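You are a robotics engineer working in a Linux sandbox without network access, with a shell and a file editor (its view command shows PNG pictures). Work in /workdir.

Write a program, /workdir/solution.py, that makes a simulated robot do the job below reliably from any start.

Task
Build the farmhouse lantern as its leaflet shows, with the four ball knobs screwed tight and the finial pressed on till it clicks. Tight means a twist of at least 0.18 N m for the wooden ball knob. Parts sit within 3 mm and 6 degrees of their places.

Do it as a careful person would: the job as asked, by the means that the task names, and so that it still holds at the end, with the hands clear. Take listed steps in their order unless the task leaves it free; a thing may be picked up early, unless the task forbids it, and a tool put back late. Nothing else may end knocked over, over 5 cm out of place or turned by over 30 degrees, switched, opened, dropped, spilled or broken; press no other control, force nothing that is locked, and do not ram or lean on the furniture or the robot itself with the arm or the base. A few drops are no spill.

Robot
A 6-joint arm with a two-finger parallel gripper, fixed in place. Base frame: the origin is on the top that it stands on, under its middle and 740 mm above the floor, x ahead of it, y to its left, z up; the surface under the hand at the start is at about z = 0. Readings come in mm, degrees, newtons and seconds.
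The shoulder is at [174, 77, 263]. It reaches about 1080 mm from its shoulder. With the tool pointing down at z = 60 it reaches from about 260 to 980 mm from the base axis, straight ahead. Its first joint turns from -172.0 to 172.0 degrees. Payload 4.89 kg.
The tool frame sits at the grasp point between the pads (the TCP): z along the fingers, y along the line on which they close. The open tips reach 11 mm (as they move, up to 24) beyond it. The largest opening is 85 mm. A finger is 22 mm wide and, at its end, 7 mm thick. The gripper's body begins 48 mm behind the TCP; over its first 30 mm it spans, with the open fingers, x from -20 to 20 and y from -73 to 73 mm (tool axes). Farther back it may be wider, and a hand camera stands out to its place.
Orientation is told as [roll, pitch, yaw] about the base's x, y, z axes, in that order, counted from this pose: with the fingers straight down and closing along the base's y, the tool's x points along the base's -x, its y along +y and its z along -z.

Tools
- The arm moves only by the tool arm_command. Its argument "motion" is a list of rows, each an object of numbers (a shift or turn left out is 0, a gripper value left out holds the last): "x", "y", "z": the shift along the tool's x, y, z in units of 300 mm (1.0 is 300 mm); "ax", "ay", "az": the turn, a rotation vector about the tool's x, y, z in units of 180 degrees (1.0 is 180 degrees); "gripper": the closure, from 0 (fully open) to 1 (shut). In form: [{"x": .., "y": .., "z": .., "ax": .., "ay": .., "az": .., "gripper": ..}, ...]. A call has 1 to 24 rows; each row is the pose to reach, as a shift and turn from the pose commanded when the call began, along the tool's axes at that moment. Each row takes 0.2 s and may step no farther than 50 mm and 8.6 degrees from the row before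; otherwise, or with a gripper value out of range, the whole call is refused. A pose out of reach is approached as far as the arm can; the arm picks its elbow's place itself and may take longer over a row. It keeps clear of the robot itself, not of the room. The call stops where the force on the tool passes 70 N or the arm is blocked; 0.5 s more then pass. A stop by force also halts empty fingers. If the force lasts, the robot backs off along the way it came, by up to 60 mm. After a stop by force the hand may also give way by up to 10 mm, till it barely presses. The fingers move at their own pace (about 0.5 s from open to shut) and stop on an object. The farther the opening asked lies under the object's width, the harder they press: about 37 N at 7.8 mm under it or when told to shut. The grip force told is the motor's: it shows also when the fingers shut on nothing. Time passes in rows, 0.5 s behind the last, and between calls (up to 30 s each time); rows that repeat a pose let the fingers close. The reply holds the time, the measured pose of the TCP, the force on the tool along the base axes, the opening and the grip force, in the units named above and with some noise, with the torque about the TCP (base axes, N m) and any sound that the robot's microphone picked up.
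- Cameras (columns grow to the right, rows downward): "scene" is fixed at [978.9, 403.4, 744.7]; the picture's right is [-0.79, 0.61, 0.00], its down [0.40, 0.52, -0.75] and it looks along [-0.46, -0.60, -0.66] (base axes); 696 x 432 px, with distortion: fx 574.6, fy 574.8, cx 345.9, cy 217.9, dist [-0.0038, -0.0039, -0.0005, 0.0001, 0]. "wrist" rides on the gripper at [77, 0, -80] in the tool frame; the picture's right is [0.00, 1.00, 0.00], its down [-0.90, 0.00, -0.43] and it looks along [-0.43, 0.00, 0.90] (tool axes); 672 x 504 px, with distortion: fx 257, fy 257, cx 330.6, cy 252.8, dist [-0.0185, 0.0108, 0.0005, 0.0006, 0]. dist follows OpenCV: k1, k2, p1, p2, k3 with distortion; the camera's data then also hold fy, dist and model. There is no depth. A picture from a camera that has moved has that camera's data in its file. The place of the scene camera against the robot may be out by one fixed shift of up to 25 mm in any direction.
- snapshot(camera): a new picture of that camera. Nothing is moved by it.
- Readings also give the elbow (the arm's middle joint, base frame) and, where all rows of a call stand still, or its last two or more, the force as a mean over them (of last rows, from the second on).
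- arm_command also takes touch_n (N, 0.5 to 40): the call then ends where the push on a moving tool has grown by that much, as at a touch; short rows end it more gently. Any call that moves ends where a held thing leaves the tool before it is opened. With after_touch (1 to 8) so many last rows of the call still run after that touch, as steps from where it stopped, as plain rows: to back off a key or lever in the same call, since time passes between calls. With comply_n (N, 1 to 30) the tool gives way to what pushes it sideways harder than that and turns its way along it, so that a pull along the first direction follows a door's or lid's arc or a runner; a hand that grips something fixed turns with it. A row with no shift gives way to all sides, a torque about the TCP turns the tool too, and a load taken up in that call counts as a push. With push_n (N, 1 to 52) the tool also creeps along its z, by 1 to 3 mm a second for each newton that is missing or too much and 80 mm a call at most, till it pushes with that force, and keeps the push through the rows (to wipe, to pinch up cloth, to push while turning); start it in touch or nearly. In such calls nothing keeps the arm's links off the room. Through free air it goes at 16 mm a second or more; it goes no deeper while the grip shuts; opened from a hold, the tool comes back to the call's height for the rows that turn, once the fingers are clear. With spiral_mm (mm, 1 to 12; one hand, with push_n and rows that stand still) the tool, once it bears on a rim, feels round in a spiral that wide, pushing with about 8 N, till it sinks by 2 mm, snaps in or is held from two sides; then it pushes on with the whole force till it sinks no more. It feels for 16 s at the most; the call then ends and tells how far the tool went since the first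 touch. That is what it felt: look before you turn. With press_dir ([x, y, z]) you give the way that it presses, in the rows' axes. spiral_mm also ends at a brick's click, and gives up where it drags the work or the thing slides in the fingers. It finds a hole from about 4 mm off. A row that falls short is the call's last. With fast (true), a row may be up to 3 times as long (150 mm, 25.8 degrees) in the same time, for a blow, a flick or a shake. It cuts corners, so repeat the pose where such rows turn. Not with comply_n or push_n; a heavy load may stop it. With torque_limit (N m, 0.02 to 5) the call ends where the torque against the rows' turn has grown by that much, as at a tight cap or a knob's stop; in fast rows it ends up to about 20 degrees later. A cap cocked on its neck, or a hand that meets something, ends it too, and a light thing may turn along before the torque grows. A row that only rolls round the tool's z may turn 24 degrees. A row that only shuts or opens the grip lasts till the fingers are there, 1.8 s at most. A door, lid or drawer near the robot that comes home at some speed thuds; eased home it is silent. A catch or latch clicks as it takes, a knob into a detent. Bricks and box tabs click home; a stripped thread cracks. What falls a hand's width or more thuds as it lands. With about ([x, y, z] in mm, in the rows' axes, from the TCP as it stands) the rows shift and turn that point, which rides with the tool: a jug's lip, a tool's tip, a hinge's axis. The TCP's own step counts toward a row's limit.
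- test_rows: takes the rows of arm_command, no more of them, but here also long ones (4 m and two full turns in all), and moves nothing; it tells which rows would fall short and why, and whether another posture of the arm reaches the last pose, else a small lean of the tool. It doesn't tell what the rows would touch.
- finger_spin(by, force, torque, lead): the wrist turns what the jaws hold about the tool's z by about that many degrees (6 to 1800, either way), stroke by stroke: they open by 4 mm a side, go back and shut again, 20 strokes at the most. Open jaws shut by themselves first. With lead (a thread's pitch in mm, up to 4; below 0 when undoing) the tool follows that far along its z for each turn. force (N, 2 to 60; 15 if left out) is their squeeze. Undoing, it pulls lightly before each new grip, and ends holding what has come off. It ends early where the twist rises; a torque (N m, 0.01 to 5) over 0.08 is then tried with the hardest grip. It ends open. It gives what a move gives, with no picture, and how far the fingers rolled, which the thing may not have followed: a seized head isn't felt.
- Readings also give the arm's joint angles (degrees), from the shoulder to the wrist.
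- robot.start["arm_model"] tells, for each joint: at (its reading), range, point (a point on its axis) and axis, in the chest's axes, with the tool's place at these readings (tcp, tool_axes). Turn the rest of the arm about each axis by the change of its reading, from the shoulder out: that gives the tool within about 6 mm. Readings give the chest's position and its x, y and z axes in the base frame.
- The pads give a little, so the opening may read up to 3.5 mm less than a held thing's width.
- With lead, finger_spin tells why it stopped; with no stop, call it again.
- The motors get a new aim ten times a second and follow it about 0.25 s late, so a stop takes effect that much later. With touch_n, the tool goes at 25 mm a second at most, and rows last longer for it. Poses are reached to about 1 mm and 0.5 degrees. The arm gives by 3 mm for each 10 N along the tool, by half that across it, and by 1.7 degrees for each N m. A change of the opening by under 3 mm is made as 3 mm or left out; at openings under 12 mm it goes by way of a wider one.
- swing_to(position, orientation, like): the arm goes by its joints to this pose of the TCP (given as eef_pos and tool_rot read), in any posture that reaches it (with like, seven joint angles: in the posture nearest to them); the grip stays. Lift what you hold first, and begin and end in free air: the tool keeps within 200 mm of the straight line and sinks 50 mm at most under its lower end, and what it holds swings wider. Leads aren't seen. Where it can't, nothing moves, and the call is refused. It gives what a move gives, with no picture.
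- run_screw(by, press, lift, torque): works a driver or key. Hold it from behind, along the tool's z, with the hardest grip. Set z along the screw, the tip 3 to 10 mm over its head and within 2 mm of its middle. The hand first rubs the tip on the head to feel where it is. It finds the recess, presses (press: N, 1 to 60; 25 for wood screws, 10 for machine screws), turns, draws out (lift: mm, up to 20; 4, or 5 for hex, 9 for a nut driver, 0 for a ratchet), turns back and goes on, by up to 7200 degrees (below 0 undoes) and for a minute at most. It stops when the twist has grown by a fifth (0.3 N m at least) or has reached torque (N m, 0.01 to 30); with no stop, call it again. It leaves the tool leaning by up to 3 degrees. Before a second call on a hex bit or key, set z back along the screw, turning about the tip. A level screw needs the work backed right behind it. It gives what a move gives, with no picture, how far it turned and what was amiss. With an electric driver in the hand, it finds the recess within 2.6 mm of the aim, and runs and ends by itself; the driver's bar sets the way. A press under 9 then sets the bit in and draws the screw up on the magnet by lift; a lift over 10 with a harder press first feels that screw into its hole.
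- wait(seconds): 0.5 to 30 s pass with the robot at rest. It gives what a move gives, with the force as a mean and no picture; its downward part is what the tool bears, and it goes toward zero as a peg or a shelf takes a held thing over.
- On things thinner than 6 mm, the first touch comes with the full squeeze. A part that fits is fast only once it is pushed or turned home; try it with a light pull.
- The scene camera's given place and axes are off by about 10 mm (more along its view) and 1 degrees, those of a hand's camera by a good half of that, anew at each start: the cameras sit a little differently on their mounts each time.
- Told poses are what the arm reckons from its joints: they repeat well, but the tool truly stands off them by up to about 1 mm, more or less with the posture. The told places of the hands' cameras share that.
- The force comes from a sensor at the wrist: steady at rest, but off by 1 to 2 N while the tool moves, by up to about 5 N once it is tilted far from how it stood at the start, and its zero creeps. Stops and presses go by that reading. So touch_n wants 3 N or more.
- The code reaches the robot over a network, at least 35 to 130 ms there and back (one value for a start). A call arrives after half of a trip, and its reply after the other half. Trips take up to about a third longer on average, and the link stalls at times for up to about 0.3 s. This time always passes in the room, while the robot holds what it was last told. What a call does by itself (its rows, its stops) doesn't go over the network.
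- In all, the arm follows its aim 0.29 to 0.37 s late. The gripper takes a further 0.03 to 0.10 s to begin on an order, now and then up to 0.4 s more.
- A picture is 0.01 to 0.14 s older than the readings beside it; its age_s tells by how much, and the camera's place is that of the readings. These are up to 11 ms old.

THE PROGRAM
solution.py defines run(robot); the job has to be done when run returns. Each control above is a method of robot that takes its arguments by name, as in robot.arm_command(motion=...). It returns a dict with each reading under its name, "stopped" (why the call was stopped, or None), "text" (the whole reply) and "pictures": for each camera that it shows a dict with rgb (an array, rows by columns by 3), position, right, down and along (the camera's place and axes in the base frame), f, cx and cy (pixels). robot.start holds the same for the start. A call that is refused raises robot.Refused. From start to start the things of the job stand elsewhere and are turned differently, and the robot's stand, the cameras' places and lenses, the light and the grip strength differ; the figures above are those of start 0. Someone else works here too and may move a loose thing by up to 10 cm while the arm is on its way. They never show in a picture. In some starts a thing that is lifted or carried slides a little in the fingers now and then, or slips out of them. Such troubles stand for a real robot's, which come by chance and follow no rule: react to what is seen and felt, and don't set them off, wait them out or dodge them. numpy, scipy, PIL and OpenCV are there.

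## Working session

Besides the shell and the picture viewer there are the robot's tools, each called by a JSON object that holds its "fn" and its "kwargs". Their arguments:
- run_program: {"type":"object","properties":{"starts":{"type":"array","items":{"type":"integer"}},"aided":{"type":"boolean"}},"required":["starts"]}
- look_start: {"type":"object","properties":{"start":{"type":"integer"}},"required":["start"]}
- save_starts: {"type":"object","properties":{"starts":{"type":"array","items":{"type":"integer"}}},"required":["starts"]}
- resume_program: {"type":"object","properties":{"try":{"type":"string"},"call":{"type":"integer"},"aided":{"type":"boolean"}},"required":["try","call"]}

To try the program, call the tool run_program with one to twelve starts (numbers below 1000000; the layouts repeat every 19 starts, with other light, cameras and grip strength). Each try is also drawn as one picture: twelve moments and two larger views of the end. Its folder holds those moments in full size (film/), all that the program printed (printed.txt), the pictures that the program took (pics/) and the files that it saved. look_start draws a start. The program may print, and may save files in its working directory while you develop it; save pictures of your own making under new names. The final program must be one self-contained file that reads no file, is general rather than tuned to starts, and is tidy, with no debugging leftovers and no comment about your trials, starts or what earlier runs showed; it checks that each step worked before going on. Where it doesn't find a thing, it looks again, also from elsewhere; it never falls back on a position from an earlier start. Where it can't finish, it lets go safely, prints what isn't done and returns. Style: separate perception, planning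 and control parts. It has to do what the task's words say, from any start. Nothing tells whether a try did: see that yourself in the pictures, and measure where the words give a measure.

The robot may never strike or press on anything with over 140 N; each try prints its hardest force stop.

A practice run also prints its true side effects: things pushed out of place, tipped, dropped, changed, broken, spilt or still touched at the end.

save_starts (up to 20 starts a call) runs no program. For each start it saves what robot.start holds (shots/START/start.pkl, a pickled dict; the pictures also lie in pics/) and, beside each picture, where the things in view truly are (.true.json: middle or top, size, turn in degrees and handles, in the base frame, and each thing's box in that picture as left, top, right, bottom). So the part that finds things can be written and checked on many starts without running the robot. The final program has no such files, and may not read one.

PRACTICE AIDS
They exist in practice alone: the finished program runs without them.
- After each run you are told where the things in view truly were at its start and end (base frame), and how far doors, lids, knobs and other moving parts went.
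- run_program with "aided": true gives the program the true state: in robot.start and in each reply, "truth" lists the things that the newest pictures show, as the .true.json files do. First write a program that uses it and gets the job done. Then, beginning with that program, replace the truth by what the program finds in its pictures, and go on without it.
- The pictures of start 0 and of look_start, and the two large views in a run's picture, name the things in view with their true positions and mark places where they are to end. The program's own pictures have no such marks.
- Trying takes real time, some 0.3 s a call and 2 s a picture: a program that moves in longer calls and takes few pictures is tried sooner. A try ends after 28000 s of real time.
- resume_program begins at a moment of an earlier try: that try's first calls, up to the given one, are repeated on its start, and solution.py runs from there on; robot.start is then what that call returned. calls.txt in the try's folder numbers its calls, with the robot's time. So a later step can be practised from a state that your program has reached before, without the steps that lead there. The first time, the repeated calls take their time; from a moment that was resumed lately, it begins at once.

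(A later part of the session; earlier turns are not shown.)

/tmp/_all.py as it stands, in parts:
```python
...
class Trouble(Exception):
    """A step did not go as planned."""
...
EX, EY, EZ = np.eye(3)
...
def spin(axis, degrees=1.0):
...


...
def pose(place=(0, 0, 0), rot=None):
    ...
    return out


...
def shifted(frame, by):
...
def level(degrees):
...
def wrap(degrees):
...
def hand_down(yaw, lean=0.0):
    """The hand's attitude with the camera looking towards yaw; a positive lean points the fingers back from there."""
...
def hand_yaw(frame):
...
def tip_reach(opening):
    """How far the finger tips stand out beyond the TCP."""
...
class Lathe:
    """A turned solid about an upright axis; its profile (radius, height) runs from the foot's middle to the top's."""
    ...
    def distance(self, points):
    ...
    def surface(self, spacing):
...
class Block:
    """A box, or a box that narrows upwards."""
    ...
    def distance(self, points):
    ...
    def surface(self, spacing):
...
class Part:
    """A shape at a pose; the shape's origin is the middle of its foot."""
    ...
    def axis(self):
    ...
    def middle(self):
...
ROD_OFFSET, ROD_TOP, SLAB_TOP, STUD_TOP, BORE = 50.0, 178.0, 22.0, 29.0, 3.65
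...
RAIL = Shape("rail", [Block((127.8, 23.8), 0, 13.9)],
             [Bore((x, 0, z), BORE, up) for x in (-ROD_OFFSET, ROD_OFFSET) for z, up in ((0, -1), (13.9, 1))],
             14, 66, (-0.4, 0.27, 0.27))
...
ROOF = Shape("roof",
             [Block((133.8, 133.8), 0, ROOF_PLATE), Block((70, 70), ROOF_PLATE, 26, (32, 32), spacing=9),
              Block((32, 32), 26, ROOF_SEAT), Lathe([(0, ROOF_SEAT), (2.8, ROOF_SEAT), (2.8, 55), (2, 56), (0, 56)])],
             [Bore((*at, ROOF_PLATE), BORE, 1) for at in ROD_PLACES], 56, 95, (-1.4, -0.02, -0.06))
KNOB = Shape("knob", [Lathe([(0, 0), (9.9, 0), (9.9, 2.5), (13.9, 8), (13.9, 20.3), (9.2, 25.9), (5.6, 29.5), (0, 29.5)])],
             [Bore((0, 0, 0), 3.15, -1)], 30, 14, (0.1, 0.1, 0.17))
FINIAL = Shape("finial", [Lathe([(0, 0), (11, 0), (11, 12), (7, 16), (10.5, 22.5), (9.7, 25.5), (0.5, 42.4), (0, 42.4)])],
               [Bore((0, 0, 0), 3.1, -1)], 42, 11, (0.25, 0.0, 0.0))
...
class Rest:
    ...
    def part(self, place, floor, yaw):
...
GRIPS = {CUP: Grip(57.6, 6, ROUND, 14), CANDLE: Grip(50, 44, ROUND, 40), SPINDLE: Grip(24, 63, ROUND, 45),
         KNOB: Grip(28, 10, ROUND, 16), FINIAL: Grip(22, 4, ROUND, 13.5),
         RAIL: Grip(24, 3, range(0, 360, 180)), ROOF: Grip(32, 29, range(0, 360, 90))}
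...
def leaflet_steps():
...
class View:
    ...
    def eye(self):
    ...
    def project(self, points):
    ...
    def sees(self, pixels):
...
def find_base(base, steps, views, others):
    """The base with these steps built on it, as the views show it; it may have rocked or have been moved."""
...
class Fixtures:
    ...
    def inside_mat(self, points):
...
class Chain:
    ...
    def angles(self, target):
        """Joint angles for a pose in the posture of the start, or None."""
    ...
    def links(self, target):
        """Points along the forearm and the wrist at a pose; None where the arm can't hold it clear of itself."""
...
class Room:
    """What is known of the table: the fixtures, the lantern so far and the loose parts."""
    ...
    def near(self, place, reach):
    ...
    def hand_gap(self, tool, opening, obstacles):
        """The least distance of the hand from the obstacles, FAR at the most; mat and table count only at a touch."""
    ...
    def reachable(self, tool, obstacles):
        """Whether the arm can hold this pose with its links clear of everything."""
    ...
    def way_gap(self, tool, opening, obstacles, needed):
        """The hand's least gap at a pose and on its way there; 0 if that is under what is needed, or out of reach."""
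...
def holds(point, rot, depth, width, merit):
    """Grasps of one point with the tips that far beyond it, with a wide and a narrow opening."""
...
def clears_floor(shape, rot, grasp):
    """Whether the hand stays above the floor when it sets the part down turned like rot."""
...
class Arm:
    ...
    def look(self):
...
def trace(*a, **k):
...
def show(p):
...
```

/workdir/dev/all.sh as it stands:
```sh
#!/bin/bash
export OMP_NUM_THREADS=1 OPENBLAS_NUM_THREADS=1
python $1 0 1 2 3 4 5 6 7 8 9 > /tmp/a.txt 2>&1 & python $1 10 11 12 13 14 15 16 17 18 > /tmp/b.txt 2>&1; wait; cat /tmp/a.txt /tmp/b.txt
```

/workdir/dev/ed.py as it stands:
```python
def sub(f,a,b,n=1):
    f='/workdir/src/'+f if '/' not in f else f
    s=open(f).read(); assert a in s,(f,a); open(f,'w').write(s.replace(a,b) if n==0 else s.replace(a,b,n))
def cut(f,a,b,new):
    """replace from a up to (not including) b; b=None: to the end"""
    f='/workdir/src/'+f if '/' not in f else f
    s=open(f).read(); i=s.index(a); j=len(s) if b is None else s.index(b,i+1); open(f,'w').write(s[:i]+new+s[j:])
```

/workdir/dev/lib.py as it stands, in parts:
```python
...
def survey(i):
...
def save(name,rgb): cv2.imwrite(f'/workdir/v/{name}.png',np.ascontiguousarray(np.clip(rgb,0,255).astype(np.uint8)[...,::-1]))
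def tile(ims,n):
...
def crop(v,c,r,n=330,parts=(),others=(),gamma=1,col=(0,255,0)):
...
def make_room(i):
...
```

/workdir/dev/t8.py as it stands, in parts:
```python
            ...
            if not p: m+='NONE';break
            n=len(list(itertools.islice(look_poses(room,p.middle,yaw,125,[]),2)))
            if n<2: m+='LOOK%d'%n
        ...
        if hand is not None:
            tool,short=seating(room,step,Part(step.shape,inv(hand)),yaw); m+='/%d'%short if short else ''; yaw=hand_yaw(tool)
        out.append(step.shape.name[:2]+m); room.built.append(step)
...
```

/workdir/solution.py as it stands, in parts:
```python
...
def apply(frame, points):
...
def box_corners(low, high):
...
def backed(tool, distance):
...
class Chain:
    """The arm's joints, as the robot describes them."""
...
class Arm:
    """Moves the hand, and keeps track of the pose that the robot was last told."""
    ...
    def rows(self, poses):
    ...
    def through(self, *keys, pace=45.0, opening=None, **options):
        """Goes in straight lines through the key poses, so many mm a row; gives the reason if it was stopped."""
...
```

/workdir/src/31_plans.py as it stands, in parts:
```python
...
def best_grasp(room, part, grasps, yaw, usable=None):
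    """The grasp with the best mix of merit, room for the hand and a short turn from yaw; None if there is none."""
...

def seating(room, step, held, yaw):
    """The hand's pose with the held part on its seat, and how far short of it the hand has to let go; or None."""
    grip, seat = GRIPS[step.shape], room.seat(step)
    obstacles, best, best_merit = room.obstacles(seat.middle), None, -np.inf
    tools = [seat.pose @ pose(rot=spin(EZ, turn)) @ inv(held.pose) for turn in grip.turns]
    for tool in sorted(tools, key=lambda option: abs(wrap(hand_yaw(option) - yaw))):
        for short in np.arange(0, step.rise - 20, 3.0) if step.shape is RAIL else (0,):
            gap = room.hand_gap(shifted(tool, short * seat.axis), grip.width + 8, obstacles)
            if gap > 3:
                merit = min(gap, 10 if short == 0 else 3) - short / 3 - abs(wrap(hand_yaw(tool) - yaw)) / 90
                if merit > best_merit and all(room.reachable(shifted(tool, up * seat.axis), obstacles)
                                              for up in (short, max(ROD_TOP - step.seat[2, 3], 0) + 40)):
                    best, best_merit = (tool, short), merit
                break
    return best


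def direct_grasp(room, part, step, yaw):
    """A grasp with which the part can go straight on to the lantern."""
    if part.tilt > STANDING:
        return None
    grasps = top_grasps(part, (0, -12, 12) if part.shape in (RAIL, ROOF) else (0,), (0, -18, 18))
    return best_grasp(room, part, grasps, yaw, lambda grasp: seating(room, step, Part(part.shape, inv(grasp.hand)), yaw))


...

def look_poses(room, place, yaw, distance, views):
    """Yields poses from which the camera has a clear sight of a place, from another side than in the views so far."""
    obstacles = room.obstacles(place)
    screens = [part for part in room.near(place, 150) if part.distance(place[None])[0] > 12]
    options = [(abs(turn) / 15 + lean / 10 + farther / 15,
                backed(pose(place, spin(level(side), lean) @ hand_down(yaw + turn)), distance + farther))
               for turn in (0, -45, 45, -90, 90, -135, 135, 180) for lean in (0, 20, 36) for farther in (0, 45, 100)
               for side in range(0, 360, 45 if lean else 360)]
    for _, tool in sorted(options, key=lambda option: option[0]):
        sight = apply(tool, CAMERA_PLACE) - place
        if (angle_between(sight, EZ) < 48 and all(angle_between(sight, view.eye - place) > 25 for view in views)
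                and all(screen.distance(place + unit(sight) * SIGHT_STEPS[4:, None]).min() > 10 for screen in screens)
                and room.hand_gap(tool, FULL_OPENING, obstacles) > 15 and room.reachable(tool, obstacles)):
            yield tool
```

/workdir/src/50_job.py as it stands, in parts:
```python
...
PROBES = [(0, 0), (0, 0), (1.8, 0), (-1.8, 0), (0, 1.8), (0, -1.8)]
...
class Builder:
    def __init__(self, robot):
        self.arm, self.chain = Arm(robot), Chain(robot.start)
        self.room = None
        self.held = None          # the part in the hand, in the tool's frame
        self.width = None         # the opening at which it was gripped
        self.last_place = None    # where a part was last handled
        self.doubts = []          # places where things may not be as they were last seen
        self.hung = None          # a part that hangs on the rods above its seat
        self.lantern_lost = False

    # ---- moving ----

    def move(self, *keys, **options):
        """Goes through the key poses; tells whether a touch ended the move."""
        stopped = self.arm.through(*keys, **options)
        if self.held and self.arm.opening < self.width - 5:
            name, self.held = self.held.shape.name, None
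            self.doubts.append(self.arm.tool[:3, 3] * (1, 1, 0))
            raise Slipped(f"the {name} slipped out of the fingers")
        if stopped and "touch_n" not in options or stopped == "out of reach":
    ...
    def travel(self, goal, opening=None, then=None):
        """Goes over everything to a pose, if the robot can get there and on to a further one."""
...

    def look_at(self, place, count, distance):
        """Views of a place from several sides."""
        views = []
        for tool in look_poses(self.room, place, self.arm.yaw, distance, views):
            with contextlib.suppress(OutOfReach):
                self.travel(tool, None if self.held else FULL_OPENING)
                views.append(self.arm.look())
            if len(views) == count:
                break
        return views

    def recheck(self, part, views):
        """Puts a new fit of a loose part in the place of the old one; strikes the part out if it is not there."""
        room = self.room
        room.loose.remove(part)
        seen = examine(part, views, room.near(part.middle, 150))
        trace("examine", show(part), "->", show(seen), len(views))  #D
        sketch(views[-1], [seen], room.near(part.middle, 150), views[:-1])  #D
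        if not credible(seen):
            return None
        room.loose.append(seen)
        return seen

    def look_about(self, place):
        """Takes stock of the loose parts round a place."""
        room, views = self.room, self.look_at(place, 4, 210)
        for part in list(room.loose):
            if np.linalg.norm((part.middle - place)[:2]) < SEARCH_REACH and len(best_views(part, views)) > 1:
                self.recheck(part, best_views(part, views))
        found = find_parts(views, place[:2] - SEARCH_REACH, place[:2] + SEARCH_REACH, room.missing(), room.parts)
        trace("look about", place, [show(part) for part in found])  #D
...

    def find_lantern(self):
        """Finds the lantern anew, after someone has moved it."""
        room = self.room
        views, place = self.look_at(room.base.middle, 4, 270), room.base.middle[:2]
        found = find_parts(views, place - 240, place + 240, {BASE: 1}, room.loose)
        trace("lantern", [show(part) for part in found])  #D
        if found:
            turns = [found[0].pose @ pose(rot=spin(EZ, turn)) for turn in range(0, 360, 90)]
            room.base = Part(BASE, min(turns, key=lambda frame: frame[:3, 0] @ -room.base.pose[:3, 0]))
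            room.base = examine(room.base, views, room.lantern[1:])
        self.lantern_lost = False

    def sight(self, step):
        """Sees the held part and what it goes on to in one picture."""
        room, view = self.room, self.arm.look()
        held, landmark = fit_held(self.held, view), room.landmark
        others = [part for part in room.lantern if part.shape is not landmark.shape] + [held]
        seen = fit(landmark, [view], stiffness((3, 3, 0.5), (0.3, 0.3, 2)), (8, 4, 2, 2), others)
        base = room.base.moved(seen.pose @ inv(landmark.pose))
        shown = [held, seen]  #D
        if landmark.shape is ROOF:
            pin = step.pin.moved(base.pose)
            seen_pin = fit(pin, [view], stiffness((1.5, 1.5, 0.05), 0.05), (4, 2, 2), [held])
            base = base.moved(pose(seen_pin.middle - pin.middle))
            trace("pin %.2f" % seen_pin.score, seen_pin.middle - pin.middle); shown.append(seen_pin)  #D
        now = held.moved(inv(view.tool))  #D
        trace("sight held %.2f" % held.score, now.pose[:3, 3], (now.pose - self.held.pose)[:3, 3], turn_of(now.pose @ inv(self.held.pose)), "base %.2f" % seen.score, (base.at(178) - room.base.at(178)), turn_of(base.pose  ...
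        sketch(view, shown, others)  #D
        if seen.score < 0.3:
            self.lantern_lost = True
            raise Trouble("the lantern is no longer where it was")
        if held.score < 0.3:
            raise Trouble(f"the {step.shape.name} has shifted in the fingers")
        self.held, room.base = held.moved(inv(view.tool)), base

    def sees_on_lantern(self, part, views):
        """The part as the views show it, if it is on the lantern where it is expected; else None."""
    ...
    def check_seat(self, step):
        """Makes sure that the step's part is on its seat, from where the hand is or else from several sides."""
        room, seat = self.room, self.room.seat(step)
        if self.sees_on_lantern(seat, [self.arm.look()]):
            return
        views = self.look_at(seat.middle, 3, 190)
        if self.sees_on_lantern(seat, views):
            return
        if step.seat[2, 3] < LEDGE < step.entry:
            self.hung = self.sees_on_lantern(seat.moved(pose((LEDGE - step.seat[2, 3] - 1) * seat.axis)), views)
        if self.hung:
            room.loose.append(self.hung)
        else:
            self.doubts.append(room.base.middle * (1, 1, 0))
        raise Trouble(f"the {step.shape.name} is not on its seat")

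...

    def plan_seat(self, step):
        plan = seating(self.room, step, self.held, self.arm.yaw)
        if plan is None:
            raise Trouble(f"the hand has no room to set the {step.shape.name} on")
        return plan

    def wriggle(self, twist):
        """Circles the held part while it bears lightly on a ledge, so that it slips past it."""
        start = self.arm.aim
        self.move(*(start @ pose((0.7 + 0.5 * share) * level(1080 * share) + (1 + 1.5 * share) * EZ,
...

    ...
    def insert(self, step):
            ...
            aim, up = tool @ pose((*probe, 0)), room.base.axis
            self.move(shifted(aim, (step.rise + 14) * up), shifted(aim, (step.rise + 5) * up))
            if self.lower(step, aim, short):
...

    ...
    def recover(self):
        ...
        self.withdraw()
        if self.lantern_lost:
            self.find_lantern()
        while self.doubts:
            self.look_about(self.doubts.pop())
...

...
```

```bash
cd /workdir && cat > /tmp/e.py <<'E'
exec(open('/workdir/dev/ed.py').read())
cut('31_plans.py','def seating(room','def direct_grasp','''def seated_hand(room, step, held, turn):
    """The hand's pose with the held part on its seat, turned so far about the seat's axis."""
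    return room.seat(step).pose @ pose(rot=spin(EZ, turn)) @ inv(held.pose)


def release_height(room, step, tool):
    """How far short of the seat the hand has to let go, and its gap there; the gap is 0 if it has no room."""
    obstacles = room.obstacles(room.base.middle)
    for short in np.arange(0, step.rise - 20, 3.0) if step.shape is RAIL else (0,):
        gap = room.hand_gap(shifted(tool, short * room.base.axis), GRIPS[step.shape].width + 8, obstacles)
        if gap > 3:
            return short, gap
    return 0, 0.0


def seating(room, step, held, yaw):
    """The best turn about the seat's axis in which to set the held part on; None if none will do."""
    obstacles, best, best_merit = room.obstacles(room.base.middle), None, -np.inf
    for turn in GRIPS[step.shape].turns:
        tool = seated_hand(room, step, held, turn)
        short, gap = release_height(room, step, tool)
        merit = min(gap, 10 if short == 0 else 3) - short / 3 - abs(wrap(hand_yaw(tool) - yaw)) / 90
        if gap and merit > best_merit and all(room.reachable(shifted(tool, up * room.base.axis), obstacles)
                                              for up in (short, max(ROD_TOP - step.seat[2, 3], 0) + 40)):
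            best, best_merit = turn, merit
    return best


''')
sub('31_plans.py','''    return best_grasp(room, part, grasps, yaw, lambda grasp: seating(room, step, Part(part.shape, inv(grasp.hand)), yaw))''','''    return best_grasp(room, part, grasps, yaw,
                      lambda grasp: seating(room, step, Part(part.shape, inv(grasp.hand)), yaw) is not None)''')
sub('31_plans.py','''def look_poses(room, place, yaw, distance, views):
    """Yields poses from which the camera has a clear sight of a place, from another side than in the views so far."""
    obstacles = room.obstacles(place)
    screens = [part for part in room.near(place, 150) if part.distance(place[None])[0] > 12]
''','''def look_poses(room, place, yaw, distance, views, screens):
    """Yields poses from which the camera sees a place past the screens, from another side than in the views so far."""
    obstacles = room.obstacles(place)
''')
sub('50_job.py','''    def look_at(self, place, count, distance):
        """Views of a place from several sides."""
        views = []
        for tool in look_poses(self.room, place, self.arm.yaw, distance, views):''','''    def look_at(self, place, count, distance, screens=None):
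        """Views of a place from several sides, past the screens or else past all parts round it."""
        views = []
        if screens is None:
            screens = [part for part in self.room.near(place, 150) if part.distance(place[None])[0] > 12]
        for tool in look_poses(self.room, place, self.arm.yaw, distance, views, screens):''')
cut('50_job.py','    def find_lantern(self):','    def sight(self','''    def find_lantern(self):
        """Finds the lantern anew: it may have rocked on the mat's edge, or someone may have moved it."""
        room = self.room
        views = self.look_at(room.base.middle, 4, 270, screens=[])
        base = find_base(room.base, room.built, views, room.near(room.base.middle, 200)[len(room.lantern):])
        trace("lantern", show(room.base), "->", show(base), len(views))  #D
        if base.score < 0.35:
            raise Trouble("the lantern was not found")
        room.base = base

''')
sub('50_job.py','''        self.lantern_lost = False

    # ---- moving''','''
    # ---- moving''')
sub('50_job.py','''            self.lantern_lost = True
''','')
sub('50_job.py','''        if self.lantern_lost:
            self.find_lantern()
''','''        self.find_lantern()
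''')
sub('50_job.py','''        room, seat = self.room, self.room.seat(step)
        if self.sees_on_lantern(seat, [self.arm.look()]):
            return
        views = self.look_at(seat.middle, 3, 190)
''','''        room = self.room
        if self.sees_on_lantern(room.seat(step), [self.arm.look()]):
            return
        self.find_lantern()
        seat = room.seat(step)
        views = self.look_at(seat.middle, 3, 190)
''')
cut('50_job.py','    def plan_seat(self','    def wriggle','')
cut('50_job.py','''        room = self.room
        tool, short = self.plan_seat(step)''','''            self.move(shifted(aim, (step.rise + 14)''','''        room = self.room
        turn = seating(room, step, self.held, self.arm.yaw)
        if turn is None:
            raise Trouble(f"the hand has no room to set the {step.shape.name} on")
        tool, up = seated_hand(room, step, self.held, turn), room.base.axis
        self.travel(shifted(tool, max(step.rise, ROD_TOP - step.seat[2, 3] - 40) * up) @ pose(step.view_from),
                    then=shifted(tool, release_height(room, step, tool)[0] * up))
        if step.entry < ROD_TOP:
            self.sight(step)
        for probe in PROBES:
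            self.move(shifted(seated_hand(room, step, self.held, turn), step.rise * up) @ pose(step.view_from), pace=30)
            self.sight(step)
            aim, up = seated_hand(room, step, self.held, turn) @ pose((*probe, 0)), room.base.axis
            short, gap = release_height(room, step, aim)
            if not gap:
                raise Trouble(f"the hand has no room to set the {step.shape.name} on")
''')
sub('/workdir/dev/t8.py',"look_poses(room,p.middle,yaw,125,[])","look_poses(room,p.middle,yaw,125,[],[q for q in room.near(p.middle,150) if q is not p])")
sub('/workdir/dev/t8.py',"tool,short=seating(room,step,Part(step.shape,inv(hand)),yaw);","hp=Part(step.shape,inv(hand)); tool=seated_hand(room,step,hp,seating(room,step,hp,yaw)); short=release_height(room,step,tool)[0];")
E
python /tmp/e.py && export OMP_NUM_THREADS=1 OPENBLAS_NUM_THREADS=1 && time dev/all.sh dev/t8.py
```

```text
0 31s cu14 ca14 ra14/84 ra14/84 ra14/69 ra14/69 sp14 sp14 sp14 sp14 ra10 ra3 ra14 raNOPLAN(rail [  77.7 -277.9   15.3] tilt 0.9 hd 27.1 sc 0.78) ro14 kn14 kn14 kn14 kn>0(10,l11)14 fi>90(21,l0)>0(18,l40)14
1 22s cu14 ca14 ra14/84 ra14/84 ra14/69 ra14/69 sp14 sp14 sp14 sp14 ra14 ra14 ra1 ra10 ro10 kn14 kn14 kn14 kn14 fi>0(18,l40)14
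2 32s cu14 ca14 ra14/84 ra14/84 ra14/69 ra14/69 sp14 sp14 sp14 sp14 ra14 ra14 ra10 raNOPLAN(rail [ 244.7 -170.5   14.2] tilt 0.2 hd 1.9 sc 0.75) ro>0(6,l23)14 kn14 kn14 kn14 kn14 fi>90(21,l0)>0(16,l35)14
3 18s cu14 ca14 ra14/84 ra14/84 ra14/69 ra14/69 sp14 sp14 sp14 sp14 ra14 ra10 ra7 raNOPLAN(rail [ 273.6 -113.1    6.4] tilt 0.8 hd 176.0 sc 0.79) ro10 kn14 kn14 kn14 kn14 fi>90(18,l0)>0(18,l45)14
4 20s cu14 ca14 ra14/84 ra14/84 ra14/69 ra14/69 sp14 sp14 sp14 sp14 ra14 ra14 ra10 ra0 ro14 kn14 kn14 kn14 kn14 fi>0(17,l34)14
5 24s cu14 ca14 ra14/84 ra14/84 ra14/69 ra14/69 sp14 sp14 sp14 sp14 ra14 ra14 ra10 ra>0(6,l29)14 ro>0(-2,l42)14 kn14 kn14 kn14 kn14 fi>0(17,l48)14
6 13s cu14 ca14 ra14/84 ra14/84 ra14/69 ra14/69 sp14 sp14 sp14 sp14 ra14 ra14 ra14 ra14 ro14 kn14 kn14 kn14 kn14 fi>90(14,l0)>0(17,l40)14
7 23s cu14 ca14 ra14/84 ra14/84 ra14/69 ra14/69 sp14 sp14 sp14 sp14 ra14 ra8 ra10 ra4 ro>0(6,l23)14 kn14 kn14 kn14 kn14 fi>0(17,l38)14
8 26s cu14 ca14 ra14/84 ra14/84 ra14/69 ra14/69 sp14 sp14 sp14 sp14 ra14 ra14 ra-3 ra>0(6,l23)14 ro>0(6,l23)14 kn14 kn14 kn14 kn14 fi>0(18,l44)14
9 21s cu14 ca14 ra14/84 ra14/84 ra14/69 ra14/69 sp14 sp14 sp14 sp14 ra12 ra14 ra10 ra10 ro>0(2,l29)14 kn14 kn14 kn14 kn14 fi>90(21,l0)>0(17,l40)14
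10 19s cu13 ca14 ra14/84 ra14/84 ra14/69 ra14/69 sp14 sp14 sp14 sp14 ra14 ra13 ra10 ra10 ro>0(6,l23)14 kn14 kn14 kn14 kn14 fi>90(21,l0)>0(16,l35)14
11 27s cu14 ca14 ra14/84 ra14/84 ra14/69 ra14/69 sp14 sp14 sp14 sp>90(16,l20)>0(19,l40)14 ra14 ra14 ra>0(6,l20)14 raNOPLAN(rail [ 173.4 -119.1   13.7] tilt 7.2 hd 88.9 sc 0.77) ro>0(6,l23)14 kn14 kn14 kn14 kn>90(20,l0)>0(19,l35)14 fi>90(20,l0)>0(17,l40)14
12 21s cu14 ca14 ra14/84 ra14/84 ra14/69 ra14/69 sp14 sp14 sp14 sp14 ra14 ra13 ra10 ra7 ro>0(6,l23)14 kn14 kn14 kn>0(19,l45)14 kn>0(18,l45)14 fi>0(16,l40)14
13 18s cu14 ca14 ra14/84 ra14/84 ra14/69 ra14/69 sp14 sp14 sp14 sp14 ra14 ra14 ra10 ra7 ro10 kn14 kn14 kn14 kn14 fi>0(17,l34)14
14 39s cu14 ca14 ra14/84 ra14/84 ra14/69 ra14/69 sp14 sp14 sp14 sp>0(10,l11)14 ra14 ra14 ra-1 ra>0(-0,l23)14 ro>0(-2,l47)14 kn14 kn14 kn14 kn14 fi>90(20,l0)>0(18,l45)14
15 21s cu14 ca14 ra14/84 ra12/84 ra14/69 ra14/69 sp14 sp14 sp14 sp>0(10,l11)14 ra14 ra12 ra>0(1,l16)14 ra>45(14,l0)14 ro10 kn14 kn14 kn14 knNONE fi>0(17,l35)14
16 17s cu14 ca14 ra14/84 ra14/84 ra14/69 ra14/69 sp14 sp14 sp14 sp14 ra14 ra13 ra6 ra>46(7,l14)14 ro10 kn14 kn14 kn14 kn>89(17,l0)>0(18,l39)14 fi>90(21,l0)>0(16,l35)14
17 16s cu14 ca14 ra14/84 ra14/84 ra14/69 ra14/69 sp14 sp14 sp14 sp14 ra14 ra14 ra14 ra14 ro10 kn14 kn14 kn14 kn>0(10,l11)14 fi>0(17,l34)14
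18 22s cu14 ca14 ra14/84 ra14/84 ra14/69 ra14/69 sp14 sp14 sp14 sp14 ra14 ra14 ra10 ra>0(1,l18)14 ro10 kn14 kn14 kn14 kn14 fi>90(20,l0)>0(18,l45)14
real	4m30.140s
user	8m35.230s
sys	0m1.481s
```

```bash
cd /workdir && cat > /tmp/t.py <<'E'
exec(open('/workdir/dev/lib.py').read())
import collections
for i,at in ((0,(78,-278)),(2,(245,-170)),(3,(274,-113)),(11,(173,-119))):
    room=make_room(i); steps=leaflet_steps()
    p=min(room.loose,key=lambda q:np.linalg.norm(q.middle[:2]-at))
    room.loose=[q for q in room.loose if q.shape in (ROOF,KNOB,FINIAL)]; room.built=steps[:13]
    print(i,show(p),'base',room.base.middle,[show(q) for q in room.near(p.middle,150) if q in room.loose], 'mat',room.fixtures.inside_mat(p.middle))
    obs=room.obstacles(p.middle); res=[]
    for turn,lean,shift,hi,side in itertools.product((0,180),(0,-12,12,-24,24,-36,36,-48,48),(0,-25,25,-45,45),(0,4,6.8),(0,)):
        sine=np.sin(np.radians(lean)); point=shift*EX-7*sine*level(turn)+(3+hi+11*abs(sine))*EZ
        g=holds(point,hand_down(turn,lean),0,24,0)[1]; tool=p.pose@g.hand
        res.append((turn,lean,shift,hi,round(room.hand_gap(tool,24,obs),1),round(room.hand_gap(tool,34,obs),1),room.chain.links(tool) is not None,room.reachable(tool,obs),round(room.way_gap(tool,34,obs,0.1),1),clears_floor(RAIL,np.eye(3),g)))
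    print(collections.Counter((r[4]>2.5,r[5]>2.5,r[6],r[7],r[8]>2.5) for r in res))
    for r in sorted([r for r in res if r[7]],key=lambda r:-r[5]-r[8])[:6]: print('  ',*r)
E
export OMP_NUM_THREADS=1 OPENBLAS_NUM_THREADS=1; python /tmp/t.py 2>&1 | sed 's/np.True_/T/g; s/np.False_/F/g; s/True/T/g; s/False/F/g'
```

```text
0 rail [  77.7 -277.9   15.3] tilt 0.9 hd 27.1 sc 0.78 base [478.65 -76.16  92.91] ['roof [ 106.4 -432.7   36.5] tilt 0.1 hd 19.3 sc 0.76'] mat 48.17322334417378
Counter({(T, T, F, F, F): 131, (F, F, F, F, F): 127, (T, F, F, F, F): 12})
2 rail [ 244.7 -170.5   14.2] tilt 0.2 hd 1.9 sc 0.75 base [ 418.19 -205.59   97.1 ] [] mat 40.48422448230323
Counter({(F, F, T, F, F): 91, (F, F, F, F, F): 89, (T, T, F, F, F): 79, (F, F, T, T, F): 5, (T, T, T, T, T): 3, (T, T, T, T, F): 2, (T, T, T, F, F): 1})
   0 24 -45 6.8 20.3 20.3 T T 11.9 T
   0 24 -45 4 20.5 20.5 T T 10.8 T
   0 24 -45 0 20.3 20.3 T T 9.1 T
   0 24 -25 4 5.1 5.1 T T 0.0 T
   0 24 -25 6.8 4.8 4.8 T T 0.0 T
   180 -24 -45 6.8 -3.6 -3.6 T T 0.0 T
3 rail [ 273.6 -113.1    6.4] tilt 0.8 hd 176.0 sc 0.79 base [ 455.86 -185.97   97.23] [] mat -15.866683361605709
Counter({(F, F, F, F, F): 135, (F, F, T, F, F): 74, (F, T, F, F, F): 24, (F, F, T, T, F): 20, (T, T, F, F, F): 9, (F, T, T, T, F): 2, (T, T, T, T, T): 2, (T, T, T, T, F): 1, (F, T, T, T, T): 1, (F, T, T, F, F): 1, (T, T, T, F, F): 1})
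   180 24 45 6.8 25.0 25.0 T T 25.0 T
   180 24 25 6.8 25.0 25.0 T T 19.8 T
   180 12 -25 6.8 0.0 10.2 T T 9.2 T
   180 36 45 6.8 0.0 18.8 T T 0.0 T
   0 -24 45 6.8 17.8 17.8 T T 0.0 T
   0 -36 45 6.8 0.0 7.4 T T 0.0 T
11 rail [ 173.4 -119.1   13.7] tilt 7.2 hd 88.9 sc 0.77 base [ 380.29 -251.26   96.49] [] mat -10.414584154883528
Counter({(F, F, F, F, F): 252, (F, F, T, T, F): 18})
   180 36 -45 0 -7.9 -5.7 T T 0.0 T
   180 36 -25 0 -8.2 -6.4 T T 0.0 T
   180 48 -45 6.8 -7.9 -6.4 T T 0.0 T
   180 36 -25 4 -7.5 -6.6 T T 0.0 T
   180 48 -25 6.8 -8.3 -6.6 T T 0.0 T
   180 36 -45 4 -7.6 -6.9 T T 0.0 T
```

```bash
cd /workdir && cat dev/x_selfcol.py; cat > /tmp/t.py <<'E'
exec(open('/workdir/dev/lib.py').read())
ims=[]
for i,at in ((11,(173,-119,15)),(0,(78,-278,15))):
    cam,V,sp=survey(i)
    vs=sorted([v for v in V if v.sees(v.project(np.array([at],float)))[0]],key=lambda v:np.linalg.norm(v.eye-at))[:4]
    ims+=[crop(v,at,170,420,gamma=.6) for v in vs]; print([v.eye.round() for v in vs])
save('a',tile(ims,4))
E
export OMP_NUM_THREADS=1 OPENBLAS_NUM_THREADS=1; python /tmp/t.py
```

```text
def _run(robot):
    arm = Arm(robot); chain=Chain(robot.start); chain.SPARE=np.zeros(6); chain.REAR_LIMIT=-999
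    arm.through(pose((400,-300,250), hand_down(-40)))
    def rows(poses):
        return [dict(zip(("x", "y", "z", "ax", "ay", "az"), np.r_[step[:3, 3] / 300, turn_of(step) / 180].tolist())) for step in inv(arm.aim) @ np.array(poses)]
    rng=np.random.default_rng(1); out=[]
    while len(out)<2500:
        b=rng.uniform(-110,10); r=rng.uniform(160,430); z=rng.choice([rng.uniform(15,80),rng.uniform(15,330)])
        place=np.array([60,0,z])+r*level(b); yaw=b-20+rng.uniform(-140,140)
        lean=rng.choice([0,rng.uniform(0,50)]); d=rng.uniform(0,360)
        T=pose(place,spin(level(d),lean)@hand_down(yaw))
        J=chain.solve(T)
        if J is None: continue
        P=[pose(np.array([60,0,300])+520*level(b),hand_down(yaw)),pose(np.array([60,0,z])+520*level(b),T[:3,:3]),T]
        r=robot.robot.test_rows(motion=rows(P))
        out.append((T,J,r['text']))
    pickle.dump(out,open('selfcol.pkl','wb'))
[array([ 375., -201.,  369.]), array([ 376., -281.,  368.]), array([ 204., -386.,  369.]), array([ 499., -165.,  393.])]
[array([ 219., -314.,  377.]), array([ 219., -383.,  377.]), array([ 390., -277.,  376.]), array([ 398., -280.,  377.])]
```

View /workdir/v/a.png

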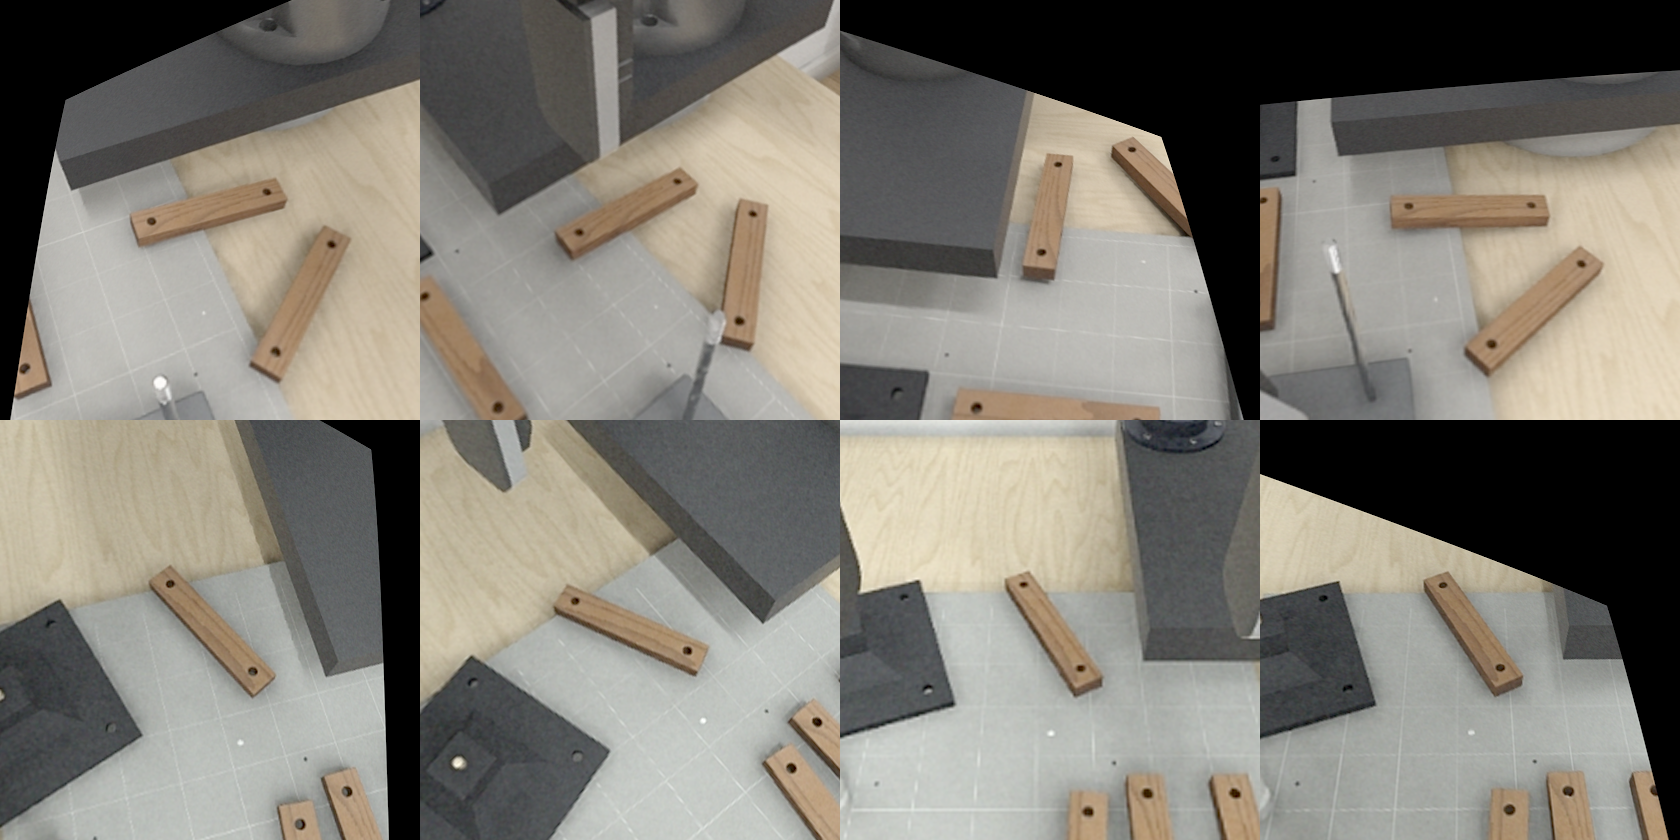

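```bash
cd /workdir && cat > /tmp/t.py <<'E'
exec(open('/workdir/dev/lib.py').read())
import collections
Room.STAND=np.vstack([Block((362,432),40,68).surface(4.0)-31*EX,Lathe([(0, 72), (36, 72), (36, 800), (0, 800)], (-153, -145)).surface(12.0)])
out={}
for i,at in ((0,(78,-278)),(11,(173,-119)))[int(sys.argv[1]):][:1]:
    room=make_room(i); steps=leaflet_steps()
    p=min(room.loose,key=lambda q:np.linalg.norm(q.middle[:2]-at))
    room.loose=[q for q in room.loose if q.shape in (ROOF,KNOB,FINIAL)]; room.built=steps[:13]
    obs=room.obstacles(p.middle,300); res=[]
    for turn,lean,shift,roll,swing in itertools.product((0,180),(0,-15,15,-30,30,-45,45,-55,55,-65,65),(0,-25,25,-45,45,-56,56),(0,-8,8,-15,15),(0,-12,12,-24,24)):
        if (shift<=0 if i==0 else shift>-40): continue
        sine=np.sin(np.radians(lean)); w=24/np.cos(np.radians(swing))+22*abs(np.tan(np.radians(swing)))
        point=shift*EX-7*sine*level(turn)+(3+11*abs(sine)+17*abs(np.sin(np.radians(roll))))*EZ
        hand=pose(point,spin(EZ,swing)@spin(EX,roll)@hand_down(turn,lean))@pose((0,0,-tip_reach(24))); tool=p.pose@hand
        g=room.hand_gap(tool,w+8,obs)
        if g>0.5:
            J=room.chain.angles(tool)
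            res.append((turn,lean,shift,roll,swing,round(g,1),room.chain.links(tool) is not None,room.reachable(tool,obs),round(room.way_gap(tool,w+8,obs,0.1),1),J is not None and J.round(),tool))
    print(i,len(res),collections.Counter((r[6],r[7],r[8]>2.5) for r in res))
    for r in sorted([r for r in res if r[7]],key=lambda r:-min(r[8],8)*3+abs(r[3])+abs(r[4])/2+abs(r[1])/8)[:14]: print('  ',*r[:-1])
    pickle.dump(res,open('/tmp/cand%d.pkl'%i,'wb'))
E
export OMP_NUM_THREADS=1 OPENBLAS_NUM_THREADS=1; (python /tmp/t.py 0 > /tmp/a.txt 2>&1 & python /tmp/t.py 1 > /tmp/b.txt 2>&1; wait; cat /tmp/a.txt /tmp/b.txt) | sed 's/np.True_/T/g; s/np.False_/F/g; s/True/T/g; s/False/F/g'
```

```text
0 434 Counter({(F, F, F): 345, (T, T, T): 69, (T, T, F): 20})
   0 0 25 8 0 5.8 T T 5.8 [-105.   15.  155.  163.   96. -131.]
   180 0 25 8 0 5.8 T T 5.8 [-105.   15.  155.  163.   96.   49.]
   0 0 25 15 0 10.7 T T 10.7 [-101.   15.  150.  152.  100. -127.]
   180 0 25 15 0 10.7 T T 10.7 [-101.   15.  150.  152.  100.   53.]
   0 0 45 15 0 6.8 T T 6.8 [ -98.   15.  150.  152.   99. -124.]
   180 0 45 15 0 6.8 T T 6.8 [-98.  15. 150. 152.  99.  56.]
   0 15 25 15 0 6.7 T T 6.7 [ -90.   19.  152.  164.  111. -118.]
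   180 -15 25 15 0 6.7 T T 6.7 [-90.  19. 152. 164. 111.  62.]
   0 0 25 8 12 5.7 T T 5.7 [-104.   15.  155.  165.   97. -142.]
   180 0 25 8 12 5.7 T T 5.7 [-104.   15.  155.  165.   97.   38.]
   0 0 25 15 -12 10.4 T T 10.4 [-103.   15.  149.  150.   98. -117.]
   0 0 25 15 12 9.6 T T 9.6 [ -99.   16.  151.  156.  102. -137.]
   180 0 25 15 -12 10.4 T T 10.4 [-103.   15.  149.  150.   98.   63.]
   180 0 25 15 12 9.6 T T 9.6 [-99.  16. 151. 156. 102.  43.]
11 0 Counter()
```

```bash
cd /workdir && cat dev/build.py; cat > dev/x_drag.py <<'E'

def _run(robot):
    arm = Arm(robot); chain=Chain(robot.start)
    arm.through(pose((380,-200,330), hand_down(0)), opening=0)
    ok=[]
    for way,lean,turn,y in itertools.product((0,-30,-55),(25,35,45),(0,90,180,270),(-172,-150)):
        rot=spin(np.cross(EZ,level(way)),lean)@hand_down(way+turn)
        tips=apply(pose(rot=rot),box_corners((-11,-8,tip_reach(0)),(11,8,tip_reach(0)-0.01)))
        low=tips[tips[:,2]<tips[:,2].min()+0.1].mean(0)
        T=pose(np.array([175,y,23.0])-low,rot)
        STAND=Block((362,432),40,68).surface(4.0)-31*EX
        room=Room.__new__(Room); gap=room.hand_gap(T,0,STAND)
        J=chain.angles(T)
        if J is None or gap<2: continue
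        text=robot.test_rows(motion=arm.rows([shifted(backed(T,70),(0,0,150)),backed(T,70),T]))['text']
        good='fall short' not in text
        trace(way,lean,turn,y,'gap',gap,chain.links(T) is not None,good,J.round(), '' if good else text[:150])
        if good and abs(J[-1])<160: ok.append((lean/10-min(gap,8)+abs(way)/30,T))
    T=min(ok,key=lambda o:o[0])[1]
    up=shifted(backed(T,70),(0,0,200))
    arm.through(up); arm.through(backed(T,70)); arm.look(); arm.through(shifted(T,(0,0,12)),pace=15)
    arm.through(shifted(T,(0,0,-6)),pace=4,touch_n=4); arm.look()
    arm.through(shifted(arm.tool,(0,0,-1.5)))
    for k in range(4):
        arm.through(shifted(arm.aim,(10,-15,0)),pace=6); arm.look()
    arm.through(shifted(arm.aim,(0,0,30))); arm.through(shifted(arm.aim,(30,0,80))); arm.look()
E
python dev/build.py && cat dev/x_drag.py >> solution.py && tail -3 solution.py
```

```text
import glob,sys,re
src=''.join(open(f).read() for f in sorted(glob.glob('/workdir/src/*.py')))
if 'final' in sys.argv: src=''.join(l for l in src.splitlines(True) if not l.rstrip().endswith('#D'))
else: src+=open('/workdir/dev/debug.py').read()+''.join(open(f).read() if f.endswith('.py') else 'RESUME = (%r, %d)\n'%('/workdir/runs/'+f.split(':')[0],int(f.split(':')[1])) for f in sys.argv[1:])
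compile(src,'solution.py','exec'); open('/workdir/solution.py','w').write(src); print(len(src.splitlines()),'lines')
1927 lines
    for k in range(4):
        arm.through(shifted(arm.aim,(10,-15,0)),pace=6); arm.look()
    arm.through(shifted(arm.aim,(0,0,30))); arm.through(shifted(arm.aim,(30,0,80))); arm.look()
```

{"fn": "run_program", "kwargs": {"starts": [11], "aided": true}}

```text
start 11: the program ran to its end; ended at 33 s after 91 calls; force stops 2, the hardest at 70 N; side effects: none; picture: runs/019_start11/film.png
truly, at the start (base frame, mm): slate lantern base middle [380.0, -250.0, 98.0], turned -179.0 degrees; candle cup middle [453.0, -444.0, 20.0], turned 95.0 degrees; flameless candle middle [317.0, -421.0, 51.0], turned 137.0 degrees; lantern rail middle [268.0, -83.0, 12.0], turned 128.0 degrees; lantern rail middle [542.0, -177.0, 16.0], turned 24.0 degrees; lantern rail middle [173.0, -118.0, 15.0], turned -91.0 degrees; lantern rail middle [721.0, -139.0, 16.0], turned -107.0 degrees; white spindle middle [448.0, -359.0, 49.0], turned 165.0 degrees; white spindle middle [392.0, -402.0, 49.0], turned -76.0 degrees; white spindle middle [100.0, -515.0, 12.0], turned -1.0 degrees; white spindle middle [583.0, -412.0, 49.0], turned -179.0 degrees; lantern rail middle [196.0, -282.0, 16.0], turned -179.0 degrees; lantern rail middle [566.0, -276.0, 16.0], turned 177.0 degrees; lantern rail middle [197.0, -463.0, 16.0], turned -178.0 degrees; lantern rail middle [567.0, -333.0, 16.0], turned 176.0 degrees; lantern roof middle [43.0, -330.0, 37.0], turned -178.0 degrees
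truly, at the end (base frame, mm): slate lantern base middle [380.0, -250.0, 98.0], turned -179.0 degrees; candle cup middle [453.0, -444.0, 20.0], turned 95.0 degrees; flameless candle middle [317.0, -421.0, 51.0], turned 137.0 degrees; lantern rail middle [268.0, -83.0, 12.0], turned 128.0 degrees; lantern rail middle [542.0, -177.0, 16.0], turned 24.0 degrees; lantern rail middle [173.0, -119.0, 15.0], turned -91.0 degrees; lantern rail middle [721.0, -139.0, 16.0], turned -107.0 degrees; white spindle middle [448.0, -359.0, 49.0], turned 165.0 degrees; white spindle middle [392.0, -402.0, 49.0], turned -76.0 degrees; white spindle middle [100.0, -515.0, 12.0], turned -1.0 degrees; white spindle middle [583.0, -412.0, 49.0], turned -179.0 degrees; lantern rail middle [196.0, -282.0, 16.0], turned -179.0 degrees; lantern rail middle [566.0, -276.0, 16.0], turned 177.0 degrees; lantern rail middle [197.0, -463.0, 16.0], turned -178.0 degrees; lantern rail middle [567.0, -333.0, 16.0], turned 176.0 degrees; lantern roof middle [43.0, -330.0, 37.0], turned -178.0 degrees
```

```bash
cd /workdir && grep " gap " runs/019_start11/log.txt | sed 's/  */ /g' | cut -c1-150 | awk 'NR%2==1' | head -40; grep -v " gap " runs/019_start11/log.txt | sed 's/  */ /g' | cut -c1-200
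```

```text
[2] 0 25 0 -172 gap 7.34 False False [-67. 13. 160. 163. 113. -65.] would fall short: row 3 (row 3: the arm would meet the robot's body; short by 5.0 
[4] 0 25 90 -172 gap 10.21 False True [ -66. 14. 159. 162. 113. -154.] 
[6] 0 25 180 -172 gap 7.34 False False [-67. 13. 160. 163. 113. 115.] would fall short: row 1, 2, 3 (row 1: joint 6 at its end (1 is at the shoulder);
[8] 0 25 270 -172 gap 10.21 False True [-66. 14. 159. 162. 113. 26.] 
[10] 0 35 0 -172 gap 7.73 True True [-59. 17. 154. 151. 119. -54.] 
[12] 0 35 90 -172 gap 12.91 True True [ -59. 18. 153. 151. 119. -143.] 
[14] 0 35 180 -172 gap 7.73 True False [-59. 17. 154. 151. 119. 126.] would fall short: row 1, 2, 3 (row 1: joint 6 at its end (1 is at the shoulder);
[16] 0 35 270 -172 gap 12.91 True True [-59. 18. 153. 151. 119. 37.] 
[18] 0 45 0 -172 gap 7.2 True True [-53. 22. 148. 139. 124. -43.] 
[20] 0 45 90 -172 gap 14.78 True True [ -53. 23. 147. 139. 124. -133.] 
[22] 0 45 180 -172 gap 7.2 True False [-53. 22. 148. 139. 124. 137.] would fall short: row 1, 2, 3 (row 1: joint 6 at its end (1 is at the shoulder); 
[24] 0 45 270 -172 gap 14.78 True True [-53. 23. 147. 139. 124. 47.] 
[26] -30 25 0 -172 gap 4.12 True True [-74. 11. 155. 147. 107. -41.] 
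[28] -30 25 90 -172 gap 4.85 True True [ -73. 11. 154. 147. 107. -130.] 
[30] -30 25 180 -172 gap 4.12 True False [-74. 11. 155. 147. 107. 139.] would fall short: row 1, 2, 3 (row 1: joint 6 at its end (1 is at the shoulder
[32] -30 25 270 -172 gap 4.85 True True [-73. 11. 154. 147. 107. 50.] 
[34] -30 35 0 -172 gap 4.82 True True [-68. 16. 148. 135. 111. -33.] 
[36] -30 35 90 -172 gap 7.44 True True [ -68. 16. 147. 135. 111. -123.] 
[38] -30 35 180 -172 gap 4.82 True False [-68. 16. 148. 135. 111. 147.] would fall short: row 1, 2, 3 (row 1: joint 6 at its end (1 is at the shoulder
[40] -30 35 270 -172 gap 7.44 True True [-68. 16. 147. 135. 111. 57.] 
[42] -30 45 0 -172 gap 5.74 True True [-65. 22. 141. 123. 114. -26.] 
[44] -30 45 90 -172 gap 8.21 True True [ -64. 23. 140. 123. 114. -116.] 
[46] -30 45 180 -172 gap 5.74 True False [-65. 22. 141. 123. 114. 154.] would fall short: row 1, 2, 3 (row 1: joint 6 at its end (1 is at the shoulder
[48] -30 45 270 -172 gap 8.21 True True [-64. 23. 140. 123. 114. 64.] 
[50] -55 25 0 -172 gap 3.6 True False [-81. 10. 153. 140. 101. -24.] would fall short: row 3 (row 3: the arm would meet the robot's body; short by 24.
[52] -55 25 90 -172 gap 5.8 True True [ -81. 10. 153. 140. 101. -114.] 
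[54] -55 25 180 -172 gap 3.6 True False [-81. 10. 153. 140. 101. 156.] would fall short: row 1, 2, 3 (row 1: joint 6 at its end (1 is at the shoulder)
[56] -55 25 270 -172 gap 5.8 True True [-81. 10. 153. 140. 101. 66.] 
[58] -55 35 0 -172 gap 5.64 True False [-78. 15. 145. 128. 103. -19.] would fall short: row 3 (row 3: the arm would meet the robot's body; short by 9.
[60] -55 35 90 -172 gap 6.94 True True [ -78. 16. 145. 128. 103. -109.] 
[62] -55 35 180 -172 gap 5.64 True False [-78. 15. 145. 128. 103. 161.] would fall short: row 1, 2, 3 (row 1: joint 6 at its end (1 is at the shoulder
[64] -55 35 270 -172 gap 6.94 True True [-78. 16. 145. 128. 103. 71.] 
[66] -55 45 0 -172 gap 7.2 True True [-76. 22. 138. 117. 104. -15.] 
[68] -55 45 90 -172 gap 7.43 True True [ -76. 23. 138. 117. 104. -105.] 
[70] -55 45 180 -172 gap 7.2 False False [-76. 22. 138. 117. 104. 165.] would fall short: row 1, 2, 3 (row 1: joint 6 at its end (1 is at the shoulder
[72] -55 45 270 -172 gap 7.43 True True [-76. 23. 138. 117. 104. 75.] 
[1] rows 7 0 {} [ 380. -200.3 329.6] err [ 0. -0.3 -0.4 0. -0.1 0. ] F [0.3, -0.3, -0.1] op 0.0 None 
[74] rows 15 None {} [ 207.6 -172. 312.4] err [-0.22 0. 0.09 -0.1 -0. 0.1 ] F [-0.7, -0.7, -1.1] op 0.0 None 
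[75] rows 7 None {} [ 207.2 -171.5 112.7] err [-0.62 0.5 0.39 0. -0. -0. ] F [-0.9, -0.6, -0.6] op 0.0 None 
[77] rows 6 None {} [ 178.5 -171.8 61.1] err [ 0.26 0.2 0.23 0. -0. -0. ] F [-0.7, -0.4, -1.2] op 0.0 None 
[78] rows 6 None {'touch_n': 4} [ 178.8 -171.9 46.1] err [ 0.56 0.1 3.23 0. -0. -0. ] F [-1.6, -1.5, 0.1] op 0.0 stopped in row 6: the force on the tool passed its limit at 70 N (the readings are from
[80] rows 3 None {} [ 179.5 -172. 46.3] err [ 0.7 -0.1 1.7 -0. -0.1 0. ] F [1.4, 0.2, 6.4] op 0.0 None 
[81] rows 6 None {} [ 182.5 -175.4 47. ] err [-6.3 11.5 2.4 -0. -0.1 0. ] F [-1.6, -0.4, -1.7] op 0.0 stopped in row 3: the force on the tool passed its limit at 70 N (the readings are from after the 
[83] rows 6 None {} [ 191.4 -190.5 45.9] err [-1.1 -0.1 -1.1 -0.1 0.1 -0. ] F [-1.1, -0.8, -1.5] op 0.0 None 
[85] rows 6 None {} [ 201.9 -204.9 45.7] err [-0.32 0.53 -1.02 -0.05 0.05 -0. ] F [-1.2, -0.1, -1.4] op 0.0 None 
[87] rows 6 None {} [ 212. -220.1 46.3] err [-0.14 0.19 -0.17 -0.02 0.02 -0. ] F [-1.3, 0.0, -1.1] op 0.0 None 
[89] rows 3 None {} [ 212. -220.3 76.3] err [-0.11 -0.05 -0.13 -0.01 -0.09 0.1 ] F [-0.8, -0.5, -1.2] op 0.0 None 
[90] rows 4 None {} [ 241.8 -220.1 156.3] err [-0.28 0.16 -0.09 -0.01 -0.04 -0.05] F [-0.7, -0.6, -1.5] op 0.0 None 
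[91] END real 17.69 cpu 1.11
```

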